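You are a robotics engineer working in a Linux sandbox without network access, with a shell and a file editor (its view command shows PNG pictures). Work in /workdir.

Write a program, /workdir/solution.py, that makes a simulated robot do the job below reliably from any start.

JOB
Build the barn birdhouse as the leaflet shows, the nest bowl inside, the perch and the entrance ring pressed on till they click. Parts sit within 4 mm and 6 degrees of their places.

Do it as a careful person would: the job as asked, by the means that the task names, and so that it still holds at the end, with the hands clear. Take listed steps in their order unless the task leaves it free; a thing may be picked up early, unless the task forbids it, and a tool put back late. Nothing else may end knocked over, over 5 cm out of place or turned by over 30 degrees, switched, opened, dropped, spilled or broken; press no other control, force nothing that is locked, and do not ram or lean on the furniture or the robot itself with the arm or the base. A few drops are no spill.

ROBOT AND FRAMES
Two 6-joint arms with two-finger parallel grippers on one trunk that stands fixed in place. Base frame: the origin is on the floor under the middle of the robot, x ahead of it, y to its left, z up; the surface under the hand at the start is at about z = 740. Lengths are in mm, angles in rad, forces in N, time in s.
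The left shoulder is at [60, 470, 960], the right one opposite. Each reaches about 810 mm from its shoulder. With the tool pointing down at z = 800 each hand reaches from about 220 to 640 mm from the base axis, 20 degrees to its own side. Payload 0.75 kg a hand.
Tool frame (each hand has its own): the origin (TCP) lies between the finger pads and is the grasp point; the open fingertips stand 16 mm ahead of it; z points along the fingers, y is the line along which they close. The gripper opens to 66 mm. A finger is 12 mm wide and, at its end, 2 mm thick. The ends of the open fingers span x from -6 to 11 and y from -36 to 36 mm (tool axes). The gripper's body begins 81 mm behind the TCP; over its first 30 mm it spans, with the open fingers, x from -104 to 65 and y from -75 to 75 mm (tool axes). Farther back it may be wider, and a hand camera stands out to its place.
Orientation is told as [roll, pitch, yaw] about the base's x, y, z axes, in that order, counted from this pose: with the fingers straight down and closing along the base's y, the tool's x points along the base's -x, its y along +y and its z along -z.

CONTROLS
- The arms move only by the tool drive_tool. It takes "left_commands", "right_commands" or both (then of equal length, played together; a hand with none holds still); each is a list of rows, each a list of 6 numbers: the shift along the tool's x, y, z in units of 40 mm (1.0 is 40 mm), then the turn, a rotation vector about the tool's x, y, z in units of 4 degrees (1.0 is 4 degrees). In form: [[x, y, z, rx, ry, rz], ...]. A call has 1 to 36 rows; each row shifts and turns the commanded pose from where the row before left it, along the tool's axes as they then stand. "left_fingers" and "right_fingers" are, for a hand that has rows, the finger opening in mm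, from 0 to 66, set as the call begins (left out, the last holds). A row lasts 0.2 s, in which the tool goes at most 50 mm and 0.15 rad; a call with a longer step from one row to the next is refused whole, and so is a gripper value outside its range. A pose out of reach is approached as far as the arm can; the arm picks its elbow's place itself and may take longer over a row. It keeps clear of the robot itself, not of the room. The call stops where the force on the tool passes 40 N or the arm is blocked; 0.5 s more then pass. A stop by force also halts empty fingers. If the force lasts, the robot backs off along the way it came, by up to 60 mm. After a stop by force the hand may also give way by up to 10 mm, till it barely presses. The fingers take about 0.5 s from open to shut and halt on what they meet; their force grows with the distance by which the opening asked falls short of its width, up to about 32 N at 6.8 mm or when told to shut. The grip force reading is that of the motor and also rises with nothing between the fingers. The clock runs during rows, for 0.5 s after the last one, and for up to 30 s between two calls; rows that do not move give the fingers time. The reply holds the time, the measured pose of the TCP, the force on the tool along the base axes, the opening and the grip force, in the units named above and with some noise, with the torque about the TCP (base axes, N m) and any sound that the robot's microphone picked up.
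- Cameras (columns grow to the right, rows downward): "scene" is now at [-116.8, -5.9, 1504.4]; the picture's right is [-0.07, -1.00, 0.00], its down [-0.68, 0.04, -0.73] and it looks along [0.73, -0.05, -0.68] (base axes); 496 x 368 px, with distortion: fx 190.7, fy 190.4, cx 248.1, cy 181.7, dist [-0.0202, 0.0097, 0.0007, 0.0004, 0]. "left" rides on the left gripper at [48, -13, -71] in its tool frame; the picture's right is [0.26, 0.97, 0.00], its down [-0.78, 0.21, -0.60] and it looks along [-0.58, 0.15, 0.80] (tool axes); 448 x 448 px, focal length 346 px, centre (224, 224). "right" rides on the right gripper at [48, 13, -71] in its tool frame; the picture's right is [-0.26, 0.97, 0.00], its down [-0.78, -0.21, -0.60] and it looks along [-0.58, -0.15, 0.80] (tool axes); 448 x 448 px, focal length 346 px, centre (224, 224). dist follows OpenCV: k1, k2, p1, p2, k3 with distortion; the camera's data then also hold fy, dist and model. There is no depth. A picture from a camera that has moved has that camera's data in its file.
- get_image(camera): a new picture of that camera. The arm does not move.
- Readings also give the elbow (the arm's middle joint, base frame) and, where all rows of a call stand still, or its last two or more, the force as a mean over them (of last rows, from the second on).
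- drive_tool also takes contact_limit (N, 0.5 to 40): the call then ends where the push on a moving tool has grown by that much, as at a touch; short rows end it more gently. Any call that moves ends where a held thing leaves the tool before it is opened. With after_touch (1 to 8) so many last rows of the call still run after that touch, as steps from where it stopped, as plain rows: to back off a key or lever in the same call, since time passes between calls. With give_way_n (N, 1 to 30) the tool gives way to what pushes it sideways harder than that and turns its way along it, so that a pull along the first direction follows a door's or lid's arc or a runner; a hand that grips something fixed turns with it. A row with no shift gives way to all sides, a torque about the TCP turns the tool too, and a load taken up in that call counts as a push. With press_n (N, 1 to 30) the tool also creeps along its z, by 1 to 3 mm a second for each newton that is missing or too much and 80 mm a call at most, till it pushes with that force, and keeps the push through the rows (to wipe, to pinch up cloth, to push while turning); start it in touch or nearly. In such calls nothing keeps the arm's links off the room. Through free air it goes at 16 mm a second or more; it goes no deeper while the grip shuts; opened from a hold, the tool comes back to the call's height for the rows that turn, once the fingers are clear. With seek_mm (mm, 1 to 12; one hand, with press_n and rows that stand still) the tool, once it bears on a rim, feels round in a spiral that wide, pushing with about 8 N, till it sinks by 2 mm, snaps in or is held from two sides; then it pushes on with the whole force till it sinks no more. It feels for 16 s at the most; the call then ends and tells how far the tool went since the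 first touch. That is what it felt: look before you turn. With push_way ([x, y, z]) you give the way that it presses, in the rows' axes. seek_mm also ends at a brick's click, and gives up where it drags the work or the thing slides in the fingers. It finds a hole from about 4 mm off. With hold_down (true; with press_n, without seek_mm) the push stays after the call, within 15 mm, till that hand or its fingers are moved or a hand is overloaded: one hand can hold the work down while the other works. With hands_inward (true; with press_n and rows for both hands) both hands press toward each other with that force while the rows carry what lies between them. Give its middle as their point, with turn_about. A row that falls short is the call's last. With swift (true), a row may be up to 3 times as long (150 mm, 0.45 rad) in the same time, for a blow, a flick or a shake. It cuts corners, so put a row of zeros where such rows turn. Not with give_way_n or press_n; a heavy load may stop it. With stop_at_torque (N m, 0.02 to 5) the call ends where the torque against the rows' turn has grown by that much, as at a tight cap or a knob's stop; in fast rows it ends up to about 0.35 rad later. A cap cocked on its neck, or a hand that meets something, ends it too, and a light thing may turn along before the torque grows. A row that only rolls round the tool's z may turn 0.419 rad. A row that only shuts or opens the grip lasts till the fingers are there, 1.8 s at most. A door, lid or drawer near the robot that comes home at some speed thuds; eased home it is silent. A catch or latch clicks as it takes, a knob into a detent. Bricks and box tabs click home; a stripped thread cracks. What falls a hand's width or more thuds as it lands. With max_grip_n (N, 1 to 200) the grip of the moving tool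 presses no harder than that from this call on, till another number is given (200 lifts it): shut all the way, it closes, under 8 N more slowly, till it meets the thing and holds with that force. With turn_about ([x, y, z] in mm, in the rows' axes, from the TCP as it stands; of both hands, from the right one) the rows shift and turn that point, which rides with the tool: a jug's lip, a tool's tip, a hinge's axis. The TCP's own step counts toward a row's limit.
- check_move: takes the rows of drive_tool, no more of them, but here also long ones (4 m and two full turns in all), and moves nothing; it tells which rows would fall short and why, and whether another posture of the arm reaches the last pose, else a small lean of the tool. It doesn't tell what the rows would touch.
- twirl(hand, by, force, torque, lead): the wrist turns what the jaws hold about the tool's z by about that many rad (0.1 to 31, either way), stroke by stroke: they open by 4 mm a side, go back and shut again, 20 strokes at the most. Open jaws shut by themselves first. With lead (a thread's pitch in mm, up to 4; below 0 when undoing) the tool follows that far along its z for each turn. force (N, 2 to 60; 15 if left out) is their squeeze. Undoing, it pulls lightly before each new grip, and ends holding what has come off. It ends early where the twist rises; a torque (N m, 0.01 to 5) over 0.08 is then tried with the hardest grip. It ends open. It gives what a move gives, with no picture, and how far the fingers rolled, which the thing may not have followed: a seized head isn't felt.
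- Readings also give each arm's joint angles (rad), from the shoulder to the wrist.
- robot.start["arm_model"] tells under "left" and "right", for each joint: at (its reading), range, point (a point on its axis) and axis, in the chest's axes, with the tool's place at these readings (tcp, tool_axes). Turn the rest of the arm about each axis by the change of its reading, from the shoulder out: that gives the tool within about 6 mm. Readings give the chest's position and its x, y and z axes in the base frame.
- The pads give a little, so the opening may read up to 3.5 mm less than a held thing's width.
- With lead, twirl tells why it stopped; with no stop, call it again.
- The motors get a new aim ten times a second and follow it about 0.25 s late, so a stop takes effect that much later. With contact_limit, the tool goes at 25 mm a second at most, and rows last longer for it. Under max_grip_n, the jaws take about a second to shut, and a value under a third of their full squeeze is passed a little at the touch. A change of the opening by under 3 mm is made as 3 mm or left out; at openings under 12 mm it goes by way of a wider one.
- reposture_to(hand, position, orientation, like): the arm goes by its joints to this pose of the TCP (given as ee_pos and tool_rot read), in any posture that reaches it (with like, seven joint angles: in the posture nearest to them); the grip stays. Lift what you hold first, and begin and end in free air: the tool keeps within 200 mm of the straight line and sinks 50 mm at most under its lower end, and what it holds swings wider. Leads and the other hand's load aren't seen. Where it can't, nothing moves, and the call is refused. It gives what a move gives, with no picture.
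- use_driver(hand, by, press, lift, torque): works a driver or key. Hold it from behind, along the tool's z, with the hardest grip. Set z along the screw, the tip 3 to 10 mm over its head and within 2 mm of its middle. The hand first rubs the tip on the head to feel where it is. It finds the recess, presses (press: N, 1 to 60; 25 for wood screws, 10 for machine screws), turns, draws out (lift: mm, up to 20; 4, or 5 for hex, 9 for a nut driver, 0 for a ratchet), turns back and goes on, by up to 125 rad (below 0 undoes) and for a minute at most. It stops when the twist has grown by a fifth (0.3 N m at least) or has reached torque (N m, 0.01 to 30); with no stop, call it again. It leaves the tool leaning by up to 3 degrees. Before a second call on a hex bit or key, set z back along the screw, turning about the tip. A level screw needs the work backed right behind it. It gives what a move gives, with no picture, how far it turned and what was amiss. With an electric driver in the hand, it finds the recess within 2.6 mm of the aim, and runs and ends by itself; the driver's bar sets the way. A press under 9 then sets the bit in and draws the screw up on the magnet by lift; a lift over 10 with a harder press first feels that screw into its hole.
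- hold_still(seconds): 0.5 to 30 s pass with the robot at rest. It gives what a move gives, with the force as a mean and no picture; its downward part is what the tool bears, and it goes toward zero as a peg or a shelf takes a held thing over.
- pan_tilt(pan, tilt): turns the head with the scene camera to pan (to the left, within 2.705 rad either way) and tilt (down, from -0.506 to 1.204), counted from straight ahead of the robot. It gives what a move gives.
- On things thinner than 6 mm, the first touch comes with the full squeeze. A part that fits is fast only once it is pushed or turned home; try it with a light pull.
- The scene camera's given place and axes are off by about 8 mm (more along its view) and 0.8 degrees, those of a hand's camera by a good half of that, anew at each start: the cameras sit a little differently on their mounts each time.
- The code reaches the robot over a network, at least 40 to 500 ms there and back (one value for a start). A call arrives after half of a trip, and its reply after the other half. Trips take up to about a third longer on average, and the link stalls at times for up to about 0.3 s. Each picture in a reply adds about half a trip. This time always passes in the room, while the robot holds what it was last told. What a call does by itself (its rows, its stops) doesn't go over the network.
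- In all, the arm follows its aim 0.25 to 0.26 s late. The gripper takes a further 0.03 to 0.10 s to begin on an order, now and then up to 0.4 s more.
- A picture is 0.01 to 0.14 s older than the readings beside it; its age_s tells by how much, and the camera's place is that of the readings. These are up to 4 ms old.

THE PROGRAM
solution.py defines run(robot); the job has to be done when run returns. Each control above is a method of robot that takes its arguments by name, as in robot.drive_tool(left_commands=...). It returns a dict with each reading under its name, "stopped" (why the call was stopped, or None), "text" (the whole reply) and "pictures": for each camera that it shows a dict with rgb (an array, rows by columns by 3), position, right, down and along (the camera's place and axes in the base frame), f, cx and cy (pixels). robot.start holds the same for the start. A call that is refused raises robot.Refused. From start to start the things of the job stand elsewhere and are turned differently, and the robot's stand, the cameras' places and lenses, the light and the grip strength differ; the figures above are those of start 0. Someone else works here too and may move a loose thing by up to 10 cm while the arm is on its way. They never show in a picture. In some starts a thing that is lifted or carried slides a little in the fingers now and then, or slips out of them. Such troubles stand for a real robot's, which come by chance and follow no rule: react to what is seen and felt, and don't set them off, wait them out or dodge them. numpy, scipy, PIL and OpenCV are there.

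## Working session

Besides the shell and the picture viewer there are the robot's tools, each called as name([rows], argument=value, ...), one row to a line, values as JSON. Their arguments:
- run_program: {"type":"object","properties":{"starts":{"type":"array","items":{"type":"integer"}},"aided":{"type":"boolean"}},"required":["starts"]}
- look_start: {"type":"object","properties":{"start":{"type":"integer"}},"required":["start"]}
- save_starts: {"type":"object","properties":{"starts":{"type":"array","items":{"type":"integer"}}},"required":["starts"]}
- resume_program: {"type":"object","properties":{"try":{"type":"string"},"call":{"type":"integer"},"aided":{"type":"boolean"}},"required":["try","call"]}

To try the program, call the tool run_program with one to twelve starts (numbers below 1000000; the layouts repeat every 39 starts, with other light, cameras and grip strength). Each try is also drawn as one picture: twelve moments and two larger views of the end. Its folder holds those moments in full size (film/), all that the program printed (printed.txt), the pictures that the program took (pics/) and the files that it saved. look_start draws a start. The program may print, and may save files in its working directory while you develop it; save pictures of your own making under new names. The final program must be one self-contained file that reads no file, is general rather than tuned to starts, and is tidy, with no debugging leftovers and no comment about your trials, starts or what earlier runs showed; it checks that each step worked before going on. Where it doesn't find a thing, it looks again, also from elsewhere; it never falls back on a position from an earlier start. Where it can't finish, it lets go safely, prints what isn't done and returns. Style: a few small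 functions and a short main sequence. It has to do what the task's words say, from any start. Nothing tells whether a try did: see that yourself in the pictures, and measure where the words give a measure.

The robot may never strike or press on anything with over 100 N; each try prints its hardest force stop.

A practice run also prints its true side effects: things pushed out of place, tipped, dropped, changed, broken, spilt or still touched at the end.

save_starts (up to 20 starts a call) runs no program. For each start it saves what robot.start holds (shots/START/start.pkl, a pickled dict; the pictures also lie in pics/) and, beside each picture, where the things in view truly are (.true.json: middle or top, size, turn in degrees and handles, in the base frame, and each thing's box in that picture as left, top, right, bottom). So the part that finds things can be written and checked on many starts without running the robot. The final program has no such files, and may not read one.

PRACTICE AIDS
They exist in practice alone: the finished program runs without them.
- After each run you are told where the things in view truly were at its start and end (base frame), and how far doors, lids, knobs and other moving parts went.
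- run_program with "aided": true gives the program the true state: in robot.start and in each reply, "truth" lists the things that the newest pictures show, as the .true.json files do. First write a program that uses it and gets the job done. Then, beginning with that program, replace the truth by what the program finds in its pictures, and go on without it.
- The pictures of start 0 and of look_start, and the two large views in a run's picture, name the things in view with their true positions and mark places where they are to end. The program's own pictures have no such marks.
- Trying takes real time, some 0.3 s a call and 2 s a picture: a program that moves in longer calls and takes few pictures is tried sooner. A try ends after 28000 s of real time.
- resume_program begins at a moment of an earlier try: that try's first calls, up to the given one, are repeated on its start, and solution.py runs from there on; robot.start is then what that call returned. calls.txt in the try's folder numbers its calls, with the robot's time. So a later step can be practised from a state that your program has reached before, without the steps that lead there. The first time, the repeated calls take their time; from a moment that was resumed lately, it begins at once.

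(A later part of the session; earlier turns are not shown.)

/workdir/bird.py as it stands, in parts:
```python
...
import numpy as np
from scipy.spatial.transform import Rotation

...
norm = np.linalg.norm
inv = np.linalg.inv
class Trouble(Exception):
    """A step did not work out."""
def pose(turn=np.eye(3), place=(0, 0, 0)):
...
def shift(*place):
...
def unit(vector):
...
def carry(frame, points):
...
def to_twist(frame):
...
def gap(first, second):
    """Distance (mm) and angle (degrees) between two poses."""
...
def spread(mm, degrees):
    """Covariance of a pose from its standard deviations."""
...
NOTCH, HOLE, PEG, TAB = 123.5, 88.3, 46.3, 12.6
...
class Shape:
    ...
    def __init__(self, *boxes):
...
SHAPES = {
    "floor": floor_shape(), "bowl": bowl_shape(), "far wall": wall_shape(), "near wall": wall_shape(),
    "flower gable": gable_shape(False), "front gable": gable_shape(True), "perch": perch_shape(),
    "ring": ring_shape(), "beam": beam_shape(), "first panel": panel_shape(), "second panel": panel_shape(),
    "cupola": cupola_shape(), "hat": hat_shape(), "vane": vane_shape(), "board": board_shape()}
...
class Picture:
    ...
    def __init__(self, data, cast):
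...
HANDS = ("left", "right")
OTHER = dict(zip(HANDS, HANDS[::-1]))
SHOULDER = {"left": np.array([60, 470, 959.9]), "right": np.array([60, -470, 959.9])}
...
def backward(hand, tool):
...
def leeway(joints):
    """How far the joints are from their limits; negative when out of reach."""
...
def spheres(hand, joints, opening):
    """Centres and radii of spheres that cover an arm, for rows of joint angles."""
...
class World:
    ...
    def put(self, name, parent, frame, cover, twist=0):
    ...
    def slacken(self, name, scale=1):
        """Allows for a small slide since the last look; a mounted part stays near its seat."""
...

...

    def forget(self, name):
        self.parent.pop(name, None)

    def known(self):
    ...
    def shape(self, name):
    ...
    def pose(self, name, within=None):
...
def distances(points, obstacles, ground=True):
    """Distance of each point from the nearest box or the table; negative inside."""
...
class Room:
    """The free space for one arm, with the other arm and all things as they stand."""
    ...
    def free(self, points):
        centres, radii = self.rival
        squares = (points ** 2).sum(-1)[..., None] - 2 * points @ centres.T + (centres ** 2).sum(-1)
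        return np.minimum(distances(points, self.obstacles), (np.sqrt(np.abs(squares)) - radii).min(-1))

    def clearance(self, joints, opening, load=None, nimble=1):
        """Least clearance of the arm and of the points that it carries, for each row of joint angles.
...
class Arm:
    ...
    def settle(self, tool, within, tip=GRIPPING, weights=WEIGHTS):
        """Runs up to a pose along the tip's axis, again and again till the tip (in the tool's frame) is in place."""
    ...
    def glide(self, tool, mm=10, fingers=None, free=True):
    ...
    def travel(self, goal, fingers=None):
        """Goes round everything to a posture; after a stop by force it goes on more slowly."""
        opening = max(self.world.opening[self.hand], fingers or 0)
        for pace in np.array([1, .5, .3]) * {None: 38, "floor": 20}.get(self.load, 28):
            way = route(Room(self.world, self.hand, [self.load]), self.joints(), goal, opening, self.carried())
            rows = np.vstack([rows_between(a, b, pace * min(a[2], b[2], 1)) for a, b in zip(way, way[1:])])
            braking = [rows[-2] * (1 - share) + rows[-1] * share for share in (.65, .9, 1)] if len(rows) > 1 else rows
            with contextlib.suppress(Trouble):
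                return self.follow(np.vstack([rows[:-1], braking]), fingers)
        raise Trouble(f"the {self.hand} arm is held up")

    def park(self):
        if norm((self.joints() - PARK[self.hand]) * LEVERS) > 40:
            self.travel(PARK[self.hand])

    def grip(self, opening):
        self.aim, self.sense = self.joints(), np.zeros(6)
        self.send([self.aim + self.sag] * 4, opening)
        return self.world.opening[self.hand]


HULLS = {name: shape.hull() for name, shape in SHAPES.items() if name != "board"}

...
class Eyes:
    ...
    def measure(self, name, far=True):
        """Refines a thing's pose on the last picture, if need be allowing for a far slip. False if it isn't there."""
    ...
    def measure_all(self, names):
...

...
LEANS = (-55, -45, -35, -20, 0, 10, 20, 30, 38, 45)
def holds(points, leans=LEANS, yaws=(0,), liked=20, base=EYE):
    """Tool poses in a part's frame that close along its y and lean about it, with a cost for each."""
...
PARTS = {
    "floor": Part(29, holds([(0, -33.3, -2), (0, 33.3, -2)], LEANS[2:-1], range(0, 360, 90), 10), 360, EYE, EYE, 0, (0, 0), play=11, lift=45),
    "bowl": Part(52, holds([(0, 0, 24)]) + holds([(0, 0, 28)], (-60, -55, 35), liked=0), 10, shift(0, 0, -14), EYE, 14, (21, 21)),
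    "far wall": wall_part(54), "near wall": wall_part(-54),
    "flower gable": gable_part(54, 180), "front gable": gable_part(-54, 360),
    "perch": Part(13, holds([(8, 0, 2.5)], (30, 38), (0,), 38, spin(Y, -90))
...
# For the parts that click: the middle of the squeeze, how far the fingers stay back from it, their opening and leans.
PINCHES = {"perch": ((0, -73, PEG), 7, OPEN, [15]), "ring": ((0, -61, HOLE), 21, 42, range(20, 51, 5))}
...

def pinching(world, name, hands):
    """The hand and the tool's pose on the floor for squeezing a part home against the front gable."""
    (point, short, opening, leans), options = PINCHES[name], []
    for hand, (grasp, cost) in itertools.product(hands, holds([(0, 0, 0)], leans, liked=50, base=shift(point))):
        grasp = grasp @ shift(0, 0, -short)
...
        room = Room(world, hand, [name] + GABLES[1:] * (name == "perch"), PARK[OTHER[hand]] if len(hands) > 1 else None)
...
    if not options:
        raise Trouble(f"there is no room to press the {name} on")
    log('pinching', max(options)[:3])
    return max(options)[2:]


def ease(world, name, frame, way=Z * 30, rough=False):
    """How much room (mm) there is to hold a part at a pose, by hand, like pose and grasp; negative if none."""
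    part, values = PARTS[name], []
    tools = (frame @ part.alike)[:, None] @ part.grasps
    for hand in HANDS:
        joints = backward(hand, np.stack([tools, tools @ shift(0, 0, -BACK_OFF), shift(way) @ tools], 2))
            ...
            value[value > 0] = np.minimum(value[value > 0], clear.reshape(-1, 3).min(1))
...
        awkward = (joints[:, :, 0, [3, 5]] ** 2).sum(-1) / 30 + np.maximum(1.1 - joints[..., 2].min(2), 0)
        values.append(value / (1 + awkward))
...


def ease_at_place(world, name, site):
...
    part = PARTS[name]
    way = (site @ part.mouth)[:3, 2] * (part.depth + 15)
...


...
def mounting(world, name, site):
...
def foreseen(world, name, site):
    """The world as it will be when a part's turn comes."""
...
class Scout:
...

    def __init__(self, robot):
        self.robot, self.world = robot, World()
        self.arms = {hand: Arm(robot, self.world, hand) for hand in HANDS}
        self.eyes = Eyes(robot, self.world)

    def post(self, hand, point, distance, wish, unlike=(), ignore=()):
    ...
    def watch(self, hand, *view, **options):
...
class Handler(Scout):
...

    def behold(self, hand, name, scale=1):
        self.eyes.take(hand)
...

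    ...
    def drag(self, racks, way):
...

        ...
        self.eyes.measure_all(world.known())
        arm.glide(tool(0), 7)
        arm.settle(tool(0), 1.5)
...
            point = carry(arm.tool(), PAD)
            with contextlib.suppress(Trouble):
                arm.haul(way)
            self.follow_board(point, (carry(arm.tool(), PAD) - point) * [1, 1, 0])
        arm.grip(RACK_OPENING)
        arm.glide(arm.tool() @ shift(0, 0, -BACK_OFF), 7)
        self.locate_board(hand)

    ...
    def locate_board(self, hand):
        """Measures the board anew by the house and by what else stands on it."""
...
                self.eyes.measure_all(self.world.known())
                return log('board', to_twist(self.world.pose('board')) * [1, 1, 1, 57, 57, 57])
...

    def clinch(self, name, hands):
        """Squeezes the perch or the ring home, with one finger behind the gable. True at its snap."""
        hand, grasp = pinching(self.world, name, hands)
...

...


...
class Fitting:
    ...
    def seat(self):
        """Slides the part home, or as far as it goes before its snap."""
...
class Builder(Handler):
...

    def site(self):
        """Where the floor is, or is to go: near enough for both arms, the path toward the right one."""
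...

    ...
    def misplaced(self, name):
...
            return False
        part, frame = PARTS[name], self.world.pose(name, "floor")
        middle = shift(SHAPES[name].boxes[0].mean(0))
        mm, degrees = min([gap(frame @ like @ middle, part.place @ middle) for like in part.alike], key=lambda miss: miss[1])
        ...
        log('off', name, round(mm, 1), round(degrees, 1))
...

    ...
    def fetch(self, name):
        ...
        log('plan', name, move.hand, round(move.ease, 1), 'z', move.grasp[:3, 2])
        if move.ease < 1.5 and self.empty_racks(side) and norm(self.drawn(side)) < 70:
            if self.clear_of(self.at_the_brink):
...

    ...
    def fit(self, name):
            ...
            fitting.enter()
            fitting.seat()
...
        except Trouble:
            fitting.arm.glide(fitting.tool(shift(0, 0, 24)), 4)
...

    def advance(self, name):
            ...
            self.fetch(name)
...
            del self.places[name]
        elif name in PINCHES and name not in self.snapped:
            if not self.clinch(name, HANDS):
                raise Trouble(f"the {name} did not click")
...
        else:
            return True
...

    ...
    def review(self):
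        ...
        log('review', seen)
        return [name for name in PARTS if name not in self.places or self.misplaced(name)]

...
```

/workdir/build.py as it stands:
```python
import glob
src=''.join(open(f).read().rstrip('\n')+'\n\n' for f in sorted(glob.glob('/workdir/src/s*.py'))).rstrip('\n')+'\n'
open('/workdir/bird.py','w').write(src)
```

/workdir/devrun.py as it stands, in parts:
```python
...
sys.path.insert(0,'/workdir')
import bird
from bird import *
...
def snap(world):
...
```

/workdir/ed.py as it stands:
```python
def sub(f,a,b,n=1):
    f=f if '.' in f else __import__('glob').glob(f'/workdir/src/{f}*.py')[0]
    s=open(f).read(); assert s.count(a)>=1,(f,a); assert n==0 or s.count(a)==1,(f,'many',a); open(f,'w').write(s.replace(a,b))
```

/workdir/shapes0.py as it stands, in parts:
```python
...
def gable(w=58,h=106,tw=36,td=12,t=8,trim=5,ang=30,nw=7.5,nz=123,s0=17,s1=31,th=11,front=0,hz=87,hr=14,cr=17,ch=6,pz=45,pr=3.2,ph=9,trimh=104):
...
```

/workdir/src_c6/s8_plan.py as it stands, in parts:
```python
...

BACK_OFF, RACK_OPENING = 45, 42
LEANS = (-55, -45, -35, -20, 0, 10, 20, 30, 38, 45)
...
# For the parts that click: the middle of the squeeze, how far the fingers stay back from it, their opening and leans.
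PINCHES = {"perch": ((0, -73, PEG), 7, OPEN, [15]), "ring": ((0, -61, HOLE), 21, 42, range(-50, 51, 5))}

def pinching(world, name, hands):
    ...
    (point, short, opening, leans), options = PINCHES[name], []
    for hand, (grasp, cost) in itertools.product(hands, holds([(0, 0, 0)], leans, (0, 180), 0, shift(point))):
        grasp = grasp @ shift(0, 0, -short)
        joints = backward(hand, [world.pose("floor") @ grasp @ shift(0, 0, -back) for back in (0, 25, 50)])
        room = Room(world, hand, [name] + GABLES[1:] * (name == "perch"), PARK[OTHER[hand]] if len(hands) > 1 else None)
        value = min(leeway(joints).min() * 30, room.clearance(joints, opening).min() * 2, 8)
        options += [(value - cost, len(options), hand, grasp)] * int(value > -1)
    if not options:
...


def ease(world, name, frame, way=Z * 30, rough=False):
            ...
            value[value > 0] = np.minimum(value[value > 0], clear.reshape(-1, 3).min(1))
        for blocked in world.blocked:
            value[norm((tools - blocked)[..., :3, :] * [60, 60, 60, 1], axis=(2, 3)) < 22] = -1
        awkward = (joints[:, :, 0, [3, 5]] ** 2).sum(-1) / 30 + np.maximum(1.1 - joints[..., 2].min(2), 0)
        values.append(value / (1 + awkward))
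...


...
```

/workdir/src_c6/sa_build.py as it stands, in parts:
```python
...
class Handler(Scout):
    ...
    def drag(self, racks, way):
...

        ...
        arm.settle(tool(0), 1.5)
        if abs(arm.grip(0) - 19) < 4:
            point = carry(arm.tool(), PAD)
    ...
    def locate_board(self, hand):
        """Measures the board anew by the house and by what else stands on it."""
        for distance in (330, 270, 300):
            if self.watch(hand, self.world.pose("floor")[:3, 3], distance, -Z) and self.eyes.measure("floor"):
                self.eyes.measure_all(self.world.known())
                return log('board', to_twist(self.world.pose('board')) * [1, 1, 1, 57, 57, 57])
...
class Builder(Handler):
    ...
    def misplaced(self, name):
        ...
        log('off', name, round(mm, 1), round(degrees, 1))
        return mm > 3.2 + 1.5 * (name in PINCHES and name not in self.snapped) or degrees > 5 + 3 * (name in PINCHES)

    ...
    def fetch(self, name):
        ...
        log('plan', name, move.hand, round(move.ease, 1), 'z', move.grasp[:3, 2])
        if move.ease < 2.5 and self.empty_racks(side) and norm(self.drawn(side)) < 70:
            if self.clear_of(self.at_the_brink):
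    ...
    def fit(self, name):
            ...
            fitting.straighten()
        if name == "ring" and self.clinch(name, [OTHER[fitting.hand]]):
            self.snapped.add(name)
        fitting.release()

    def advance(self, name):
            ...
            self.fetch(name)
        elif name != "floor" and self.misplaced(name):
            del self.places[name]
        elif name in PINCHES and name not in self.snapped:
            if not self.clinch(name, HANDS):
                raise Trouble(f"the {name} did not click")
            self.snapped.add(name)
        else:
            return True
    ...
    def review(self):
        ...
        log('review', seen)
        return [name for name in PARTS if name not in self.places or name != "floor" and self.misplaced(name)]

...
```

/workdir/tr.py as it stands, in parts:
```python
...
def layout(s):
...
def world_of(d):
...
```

```bash
cd /workdir; python - <<'E'
from ed import sub
sub('s8','BACK_OFF, RACK_OPENING = 45, 42','BACK_OFF, RACK_OPENING = 45, 46')
sub('s8','''(0, -61, HOLE), 21, 42, range(-50, 51, 5))}''','''(0, -61, HOLE), 21, 42, range(20, 51, 5))}
RING_HOLD = unit((-.24, .34, .91))''')
sub('s8','''holds([(0, 0, 0)], leans, (0, 180), 0, shift(point))):
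        grasp = grasp @ shift(0, 0, -short)
        joints = backward(hand, [world.pose("floor") @ grasp @ shift(0, 0, -back) for back in (0, 25, 50)])''','''holds([(0, 0, 0)], leans, liked=50, base=shift(point))):
        grasp = grasp @ shift(0, 0, -short)
        tool = world.pose("floor") @ grasp
        joints = backward(hand, [tool @ shift(0, 0, -back) for back in range(0, 61, 10)])''')
sub('s8','''        value = min(leeway(joints).min() * 30, room.clearance(joints, opening).min() * 2, 8)
        options += [(value - cost, len(options), hand, grasp)] * int(value > -1)''','''        value = min(leeway(joints).min() * 60, room.clearance(joints, opening).min() * 2, 3)
        options += [(value - cost - 4 * world.tried(tool), len(options), hand, grasp)] * int(value > -4)''')
sub('s8','''        for blocked in world.blocked:
            value[norm((tools - blocked)[..., :3, :] * [60, 60, 60, 1], axis=(2, 3)) < 22] = -1
''','''        value[world.tried(tools)] = -1
''')
sub('s8','''    part = PARTS[name]
    way = (site @ part.mouth)[:3, 2] * (part.depth + 15)
    return np.where(part.spare, -20, ease(world, name, site @ part.place, way))''','''    """The ease of putting a part in. The ring is held so that the other hand gets at it."""
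    part = PARTS[name]
    way = (site @ part.mouth)[:3, 2] * (part.depth + 15)
    askew = ((part.place @ part.alike)[:, None] @ part.grasps)[..., :3, 0] @ RING_HOLD < .98
    return np.where(part.spare | askew & (name == "ring"), -20, ease(world, name, site @ part.place, way))''')
sub('s5','''    def forget(self, name):''','''    def tried(self, tools):
        """Which of these tool poses are near one that was tried in vain."""
        misses = [norm((tools - vain)[..., :3, :] * [60, 60, 60, 1], axis=(-2, -1)) for vain in self.blocked]
        return np.min([np.full(tools.shape[:-2], np.inf), *misses], 0) < 22

    def forget(self, name):''')
sub('sa','if abs(arm.grip(0) - 19) < 4:','if abs(arm.grip(0) - 24) < 4:')
sub('sa','''        for distance in (330, 270, 300):
            if self.watch(hand, self.world.pose("floor")[:3, 3], distance, -Z) and self.eyes.measure("floor"):
                self.eyes.measure_all(self.world.known())''','''        point = self.world.pose("floor")[:3, 3]
        for slant in (1, .3, 2):
            wish = unit(unit((point - SHOULDER[hand]) * [1, 1, 0]) * slant - Z)
            if self.watch(hand, point, 280, wish, ignore=SHAPES) and self.eyes.measure("floor"):
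                self.eyes.measure_all(self.world.known())''')
sub('sa','''        """Squeezes the perch or the ring home, with one finger behind the gable. True at its snap."""''','''        """Squeezes the perch or the ring home, with one finger behind the gable. True at its snap."""''')
sub('sa','''        arm.glide(tool(0), 7)
        arm.settle(tool(0), 1)
        log('clinch', hand, grasp[:3, 2], arm.grip(0), arm.heard, arm.reply[hand + '_gripper_force'], to_twist(inv(tool(0)) @ arm.tool()) * [1, 1, 1, 57, 57, 57])
        snapped = "snap" in arm.heard or "click" in arm.heard
        arm.grip(opening)
        arm.glide(tool(clear), 8)
        self.world.slacken("floor", 2)
        return snapped
''','''        with contextlib.suppress(Trouble):
            arm.glide(tool(0), 7)
            arm.settle(tool(0), 1)
            if gap(tool(0), arm.tool())[0] < 4:
                arm.grip(0)
        log('clinch', hand, grasp[:3, 2], self.world.opening[hand], arm.heard, arm.reply[hand + '_gripper_force'], to_twist(inv(tool(0)) @ arm.tool()) * [1, 1, 1, 57, 57, 57])
        if "snap" in arm.heard or "click" in arm.heard:
            self.snapped.add(name)
        else:
            self.world.blocked.append(tool(0))
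        arm.grip(opening)
        arm.glide(tool(clear), 8)
        self.world.slacken("floor", 2)
        return name in self.snapped
''')
sub('sa','''    def behold(self, hand, name, scale=1):''','''    def __init__(self, robot):
        super().__init__(robot)
        self.places, self.snapped, self.oriented = {}, set(), set()

    def behold(self, hand, name, scale=1):''')
sub('sa','''    def __init__(self, robot):
        super().__init__(robot)
        self.places, self.snapped, self.oriented = {}, set(), set()

    def site(self):''','''    def site(self):''')
sub('sa','''            fitting.seat()
        except Trouble:''','''            fitting.seat()
            if name == "ring" and not any(self.clinch(name, [OTHER[fitting.hand]]) for _ in range(2)):
                raise Trouble("the ring did not click")
        except Trouble:''')
sub('sa','''        if name == "ring" and self.clinch(name, [OTHER[fitting.hand]]):
            self.snapped.add(name)
''','')
sub('sa','''        elif name != "floor" and self.misplaced(name):
            del self.places[name]
        elif name in PINCHES and name not in self.snapped:
            if not self.clinch(name, HANDS):
                raise Trouble(f"the {name} did not click")
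            self.snapped.add(name)
''','''        elif self.misplaced(name):
            del self.places[name]
        elif name in PINCHES and name not in self.snapped:
            if not self.clinch(name, HANDS):
                raise Trouble(f"the {name} did not click")
            world.put(name, "floor", self.places[name], spread(1, 1))
''')
sub('sa','''        part, frame = PARTS[name], self.world.pose(name, "floor")
        middle''','''        if name == "floor" or name in self.snapped:
            return False
        part, frame = PARTS[name], self.world.pose(name, "floor")
        middle''')
sub('sa','''        return mm > 3.2 + 1.5 * (name in PINCHES and name not in self.snapped) or degrees > 5 + 3 * (name in PINCHES)''','''        return (mm > 4.7 or degrees > 8) if name in PINCHES else (mm > 3.2 or degrees > 5)''')
sub('sa','name not in self.places or name != "floor" and self.misplaced(name)]','name not in self.places or self.misplaced(name)]')
sub('sa','if move.ease < 2.5 and self.empty_racks','if move.ease < 1.5 and self.empty_racks')
E
python build.py; (python plan39.py $(seq 0 2 38) > p0.txt 2>&1 &  python plan39.py $(seq 1 2 38) > p1.txt 2>&1; wait); cat p0.txt p1.txt | sort -n | cut -c1-200
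```

```text
    ^^
    from dv import *
    from tr import *
    np.set_printoptions(precision=2,suppress=True,linewidth=190)
  File "/workdir/dv.py", line 6, in <module>
  File "/workdir/plan39.py", line 1, in <module>
  File "/workdir/tr.py", line 2, in <module>
NameError: name 'np' is not defined
Traceback (most recent call last):
1 [perch 7r (459,-451,-149)] beam 4l first 3r secon 4r 5s
3 [beam -4 12l (420,155,60)] bowl 4r front 2l first 3r secon 4r 1s
5 [bowl 3 11r (402,-151,51)] [hat -30 10r (482,-124,91)] [floor 3l (419,25,-89)] [perch 6r (525,-324,31)] first 3r secon 2r 7s
7 [hat -37 10l (420,130,-90)] bowl 3r front 2l [perch 7r (580,-395,-60)] first 3r secon 4r 4s
9 [beam -38 10l (440,155,60)] [hat -20 11l (360,130,0)] front -8l!!! first 3r secon 1r 2s
11 bowl 4r flowe 4l first 3r secon 4r 1s
13 [beam -48 11l (390,155,60)] [hat -13 12l (310,130,180)] [perch 10r (450,-420,-0)] first 3r secon 4r 5s
15 [beam -39 11l (420,130,90)] front -4l!!! [perch 7r (580,-445,-60)] first 3r secon 2r 4s
17 [hat -49 11l (310,130,-90)] first 3r secon 4r 2s
19 [beam -27 11l (430,205,0)] [perch 11r (490,-445,-120)] ring 4r first 3r secon 4r 4s
21 [beam 3 11l (420,155,120)] [bowl -52 10r (420,-145,20)] [hat -26 11l (360,205,180)] front -8l!!! [perch 11r (520,-495,-120)] [beam 10l (440,180,30)] [beam 3l (420,255,-90)] first 3r secon 1r 13s
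23 [floor 6l (420,5,-90)] flowe 4l first 3r secon 4r 4s
25 front 2l first 3r secon 4r 1s
27 [ring -28 11r (380,-220,150)] front 2l first 3r secon 4r 2s
29 [beam -38 10l (440,155,60)] front -8l!!! first 3r secon 1r 2s
31 [hat -67 10l (460,130,90)] front 2l first 3r secon 4r 2s
33 [bowl -7 12r (350,-145,-120)] first 3r secon 4r 3s
35 front 2l first 3r secon 4r 2s
37 [beam -11 11l (390,155,60)] [hat -45 11l (310,130,-90)] first 3r secon 4r 2s
```

```bash
cd /workdir; python plan39.py $(seq 0 2 38) 2>&1 | cut -c1-220; cat > t9.py <<'E'
from tr import *
for s in (3,9):
    d=layout(s); w=world_of(d); site=shift(d['board'][0,3]-98,12,772)
    for n in ('front gable','first panel','second panel'):
        f=foreseen(w,n,site); part=PARTS[n]; m=mounting(f,n,site); out=[]
        for tag,F,way in (('pick',f.pose(n),Z*30),('place',site@part.place@m.turn,(site@part.mouth)[:3,2]*26)):
            T=F@m.grasp; j=backward(m.hand,[T,T@shift(0,0,-45),shift(way)@T]); room=Room(f,m.hand,[n],PARK[OTHER[m.hand]])
            c,r=spheres(m.hand,j,part.opening); v=(room.free(c)-r); k=np.unravel_index((v*np.where(r>0,1,3)).argmin(),v.shape)
            out.append(f"{tag} lee {leeway(j).round(2)} clr {v[k]:.1f} r{r[k[1]]} at {carry(inv(T),c[k]).round()}")
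        print(s,n,round(m.ease,1),*out)
E
python t9.py
```

```text
0 [hat -11 12l (310,130,180)] first 3r secon 4r 3s
2 front 2l first 3r secon 4r 2s
4 flowe -17r!!! front -17l!!! !!!the beam is out of reach 2s
6 [hat -38 11r (302,-127,0)] first 3r secon 4r 2s
8 [hat -19 11l (382,148,120)] front 0l!!! perch 4r first 3r secon 3r 2s
10 front 2l first 3r secon 4r 1s
12 [bowl -65 11r (417,-146,-170)] [hat -33 12r (377,-196,-30)] [floor 8r (417,4,90)] front 4l first 3r secon 4r 3s
14 [floor 5r (420,55,-90)] flowe 4l [beam 3l (380,255,180)] [beam 6l (380,255,180)] first 3r secon 4r 12s
16 bowl 2l first 3r secon 4r 1s
18 [beam -8 11l (388,145,60)] [perch 3r (428,-430,-0)] first 3r secon 4r 14s
20 flowe 4l first 3r secon 4r 2s
22 [beam -42 11l (420,155,60)] front -4l!!! first 3r secon 2r 2s
24 [bowl -21 11r (370,-145,50)] first 3r secon 4r 3s
26 perch 2r first 3r secon 4r 2s
28 [hat -48 12l (332,150,119)] [perch 12r (342,-425,-151)] first 3r secon 4r 7s
30 [beam -38 11l (390,155,60)] first 3r secon 4r 2s
32 [beam -12 12l (480,148,-119)] flowe -17r!!! front -17l!!! first 3r secon -17l!!! vane 4r 1s
34 [beam -34 10l (370,155,-120)] [perch 11r (430,-470,-150)] first 3r secon 4r 6s
36 [beam -30 10r (560,-150,-90)] [hat -37 10r (360,-125,-90)] flowe -5l!!! front -17l!!! perch 5r first 3r secon -10r!!! vane 4r 3s
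38 [hat -14 11l (380,130,90)] front -4l!!! first 3r secon 2r 2s
3 front gable 2.3 pick lee [0.08 0.12 0.05] clr 45.0 r22.0 at [-12. -62. -88.] place lee [0.37 0.44 0.41] clr 2.4 r0.0 at [-10. -21. -10.]
3 first panel 3.3 pick lee [0.25 0.29 0.32] clr 3.5 r22.0 at [-103.  -14. -112.] place lee [0.41 0.45 0.48] clr 3.5 r0.0 at [ 10. -21.   8.]
3 second panel 3.5 pick lee [0.08 0.12 0.13] clr 31.6 r22.0 at [-103.  -14. -112.] place lee [0.42 0.43 0.49] clr 1.4 r0.0 at [12. 25.  0.]
9 front gable -7.5 pick lee [-0.17  0.01 -0.18] clr 39.5 r22.0 at [-12. -62. -88.] place lee [0.33 0.4  0.38] clr -2.0 r0.0 at [ -7. -21.  -0.]
9 first panel 3.2 pick lee [0.27 0.3  0.34] clr 31.6 r22.0 at [-103.  -14. -112.] place lee [0.09 0.11 0.17] clr 1.4 r0.0 at [ 12. -25.  -0.]
9 second panel 1.1 pick lee [0.05 0.03 0.1 ] clr 45.8 r22.0 at [-103.  -14. -112.] place lee [0.36 0.36 0.44] clr 0.5 r0.0 at [12. 25. -0.]
```

```bash
cd /workdir; python - <<'E'
import sys,resource
sys.argv=['x','28']
exec(open('plan39.py').read())
print(resource.getrusage(resource.RUSAGE_SELF).ru_maxrss/1024,'MB')
E
python -c "
import threadpoolctl" ; python -c "import numpy; numpy.show_config()" | grep -i -m3 'name\|openblas'; sed -i 's/^import bird$/import bird, cv2; cv2.setNumThreads(1)/' devrun.py; head -5 devrun.py
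```

```text
28 [hat -48 12l (332,150,119)] [perch 12r (342,-425,-151)] first 3r secon 4r 7s
351.7578125 MB
      "name": "gcc",
      "name": "cython",
      "name": "gcc",
"""dev wrapper: logging, overlays, checkpoints"""
import sys,os,pickle,time,copy,traceback
sys.path.insert(0,'/workdir')
import bird, cv2; cv2.setNumThreads(1)
from bird import *Traceback (most recent call last):
  File "<string>", line 2, in <module>
    import threadpoolctl
ModuleNotFoundError: No module named 'threadpoolctl'
numpy/__config__.py:155: UserWarning: Install `pyyaml` for better output
  warnings.warn("Install `pyyaml` for better output", stacklevel=1)
```

```bash
cd /workdir; python - <<'E'
from ed import sub
sub('s5','''        centres, radii = self.rival
        squares = (points ** 2).sum(-1)[..., None] - 2 * points @ centres.T + (centres ** 2).sum(-1)
        return np.minimum(distances(points, self.obstacles), (np.sqrt(np.abs(squares)) - radii).min(-1))''','''        centres, radii = self.rival
        apart = cdist(points.reshape(-1, 3), centres)
        apart -= radii
        return np.minimum(distances(points, self.obstacles), apart.min(1).reshape(points.shape[:-1]))''')
sub('s1','from scipy.spatial.transform import Rotation','from scipy.spatial.distance import cdist\nfrom scipy.spatial.transform import Rotation')
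E
python build.py; python - <<'E'
import sys,resource
sys.argv=['x','28']
from tr import *
print(resource.getrusage(resource.RUSAGE_SELF).ru_maxrss/1024,'MB')
exec(open('plan39.py').read())
print(resource.getrusage(resource.RUSAGE_SELF).ru_maxrss/1024,'MB')
E
free -m
```

```text
81.6796875 MB
28 [hat -48 12l (332,150,119)] [perch 12r (342,-425,-151)] first 3r secon 4r 6s
176.90625 MB
               total        used        free      shared  buff/cache   available
Mem:            3984         378        3572          13         263        3606
Swap:              0           0           0
```

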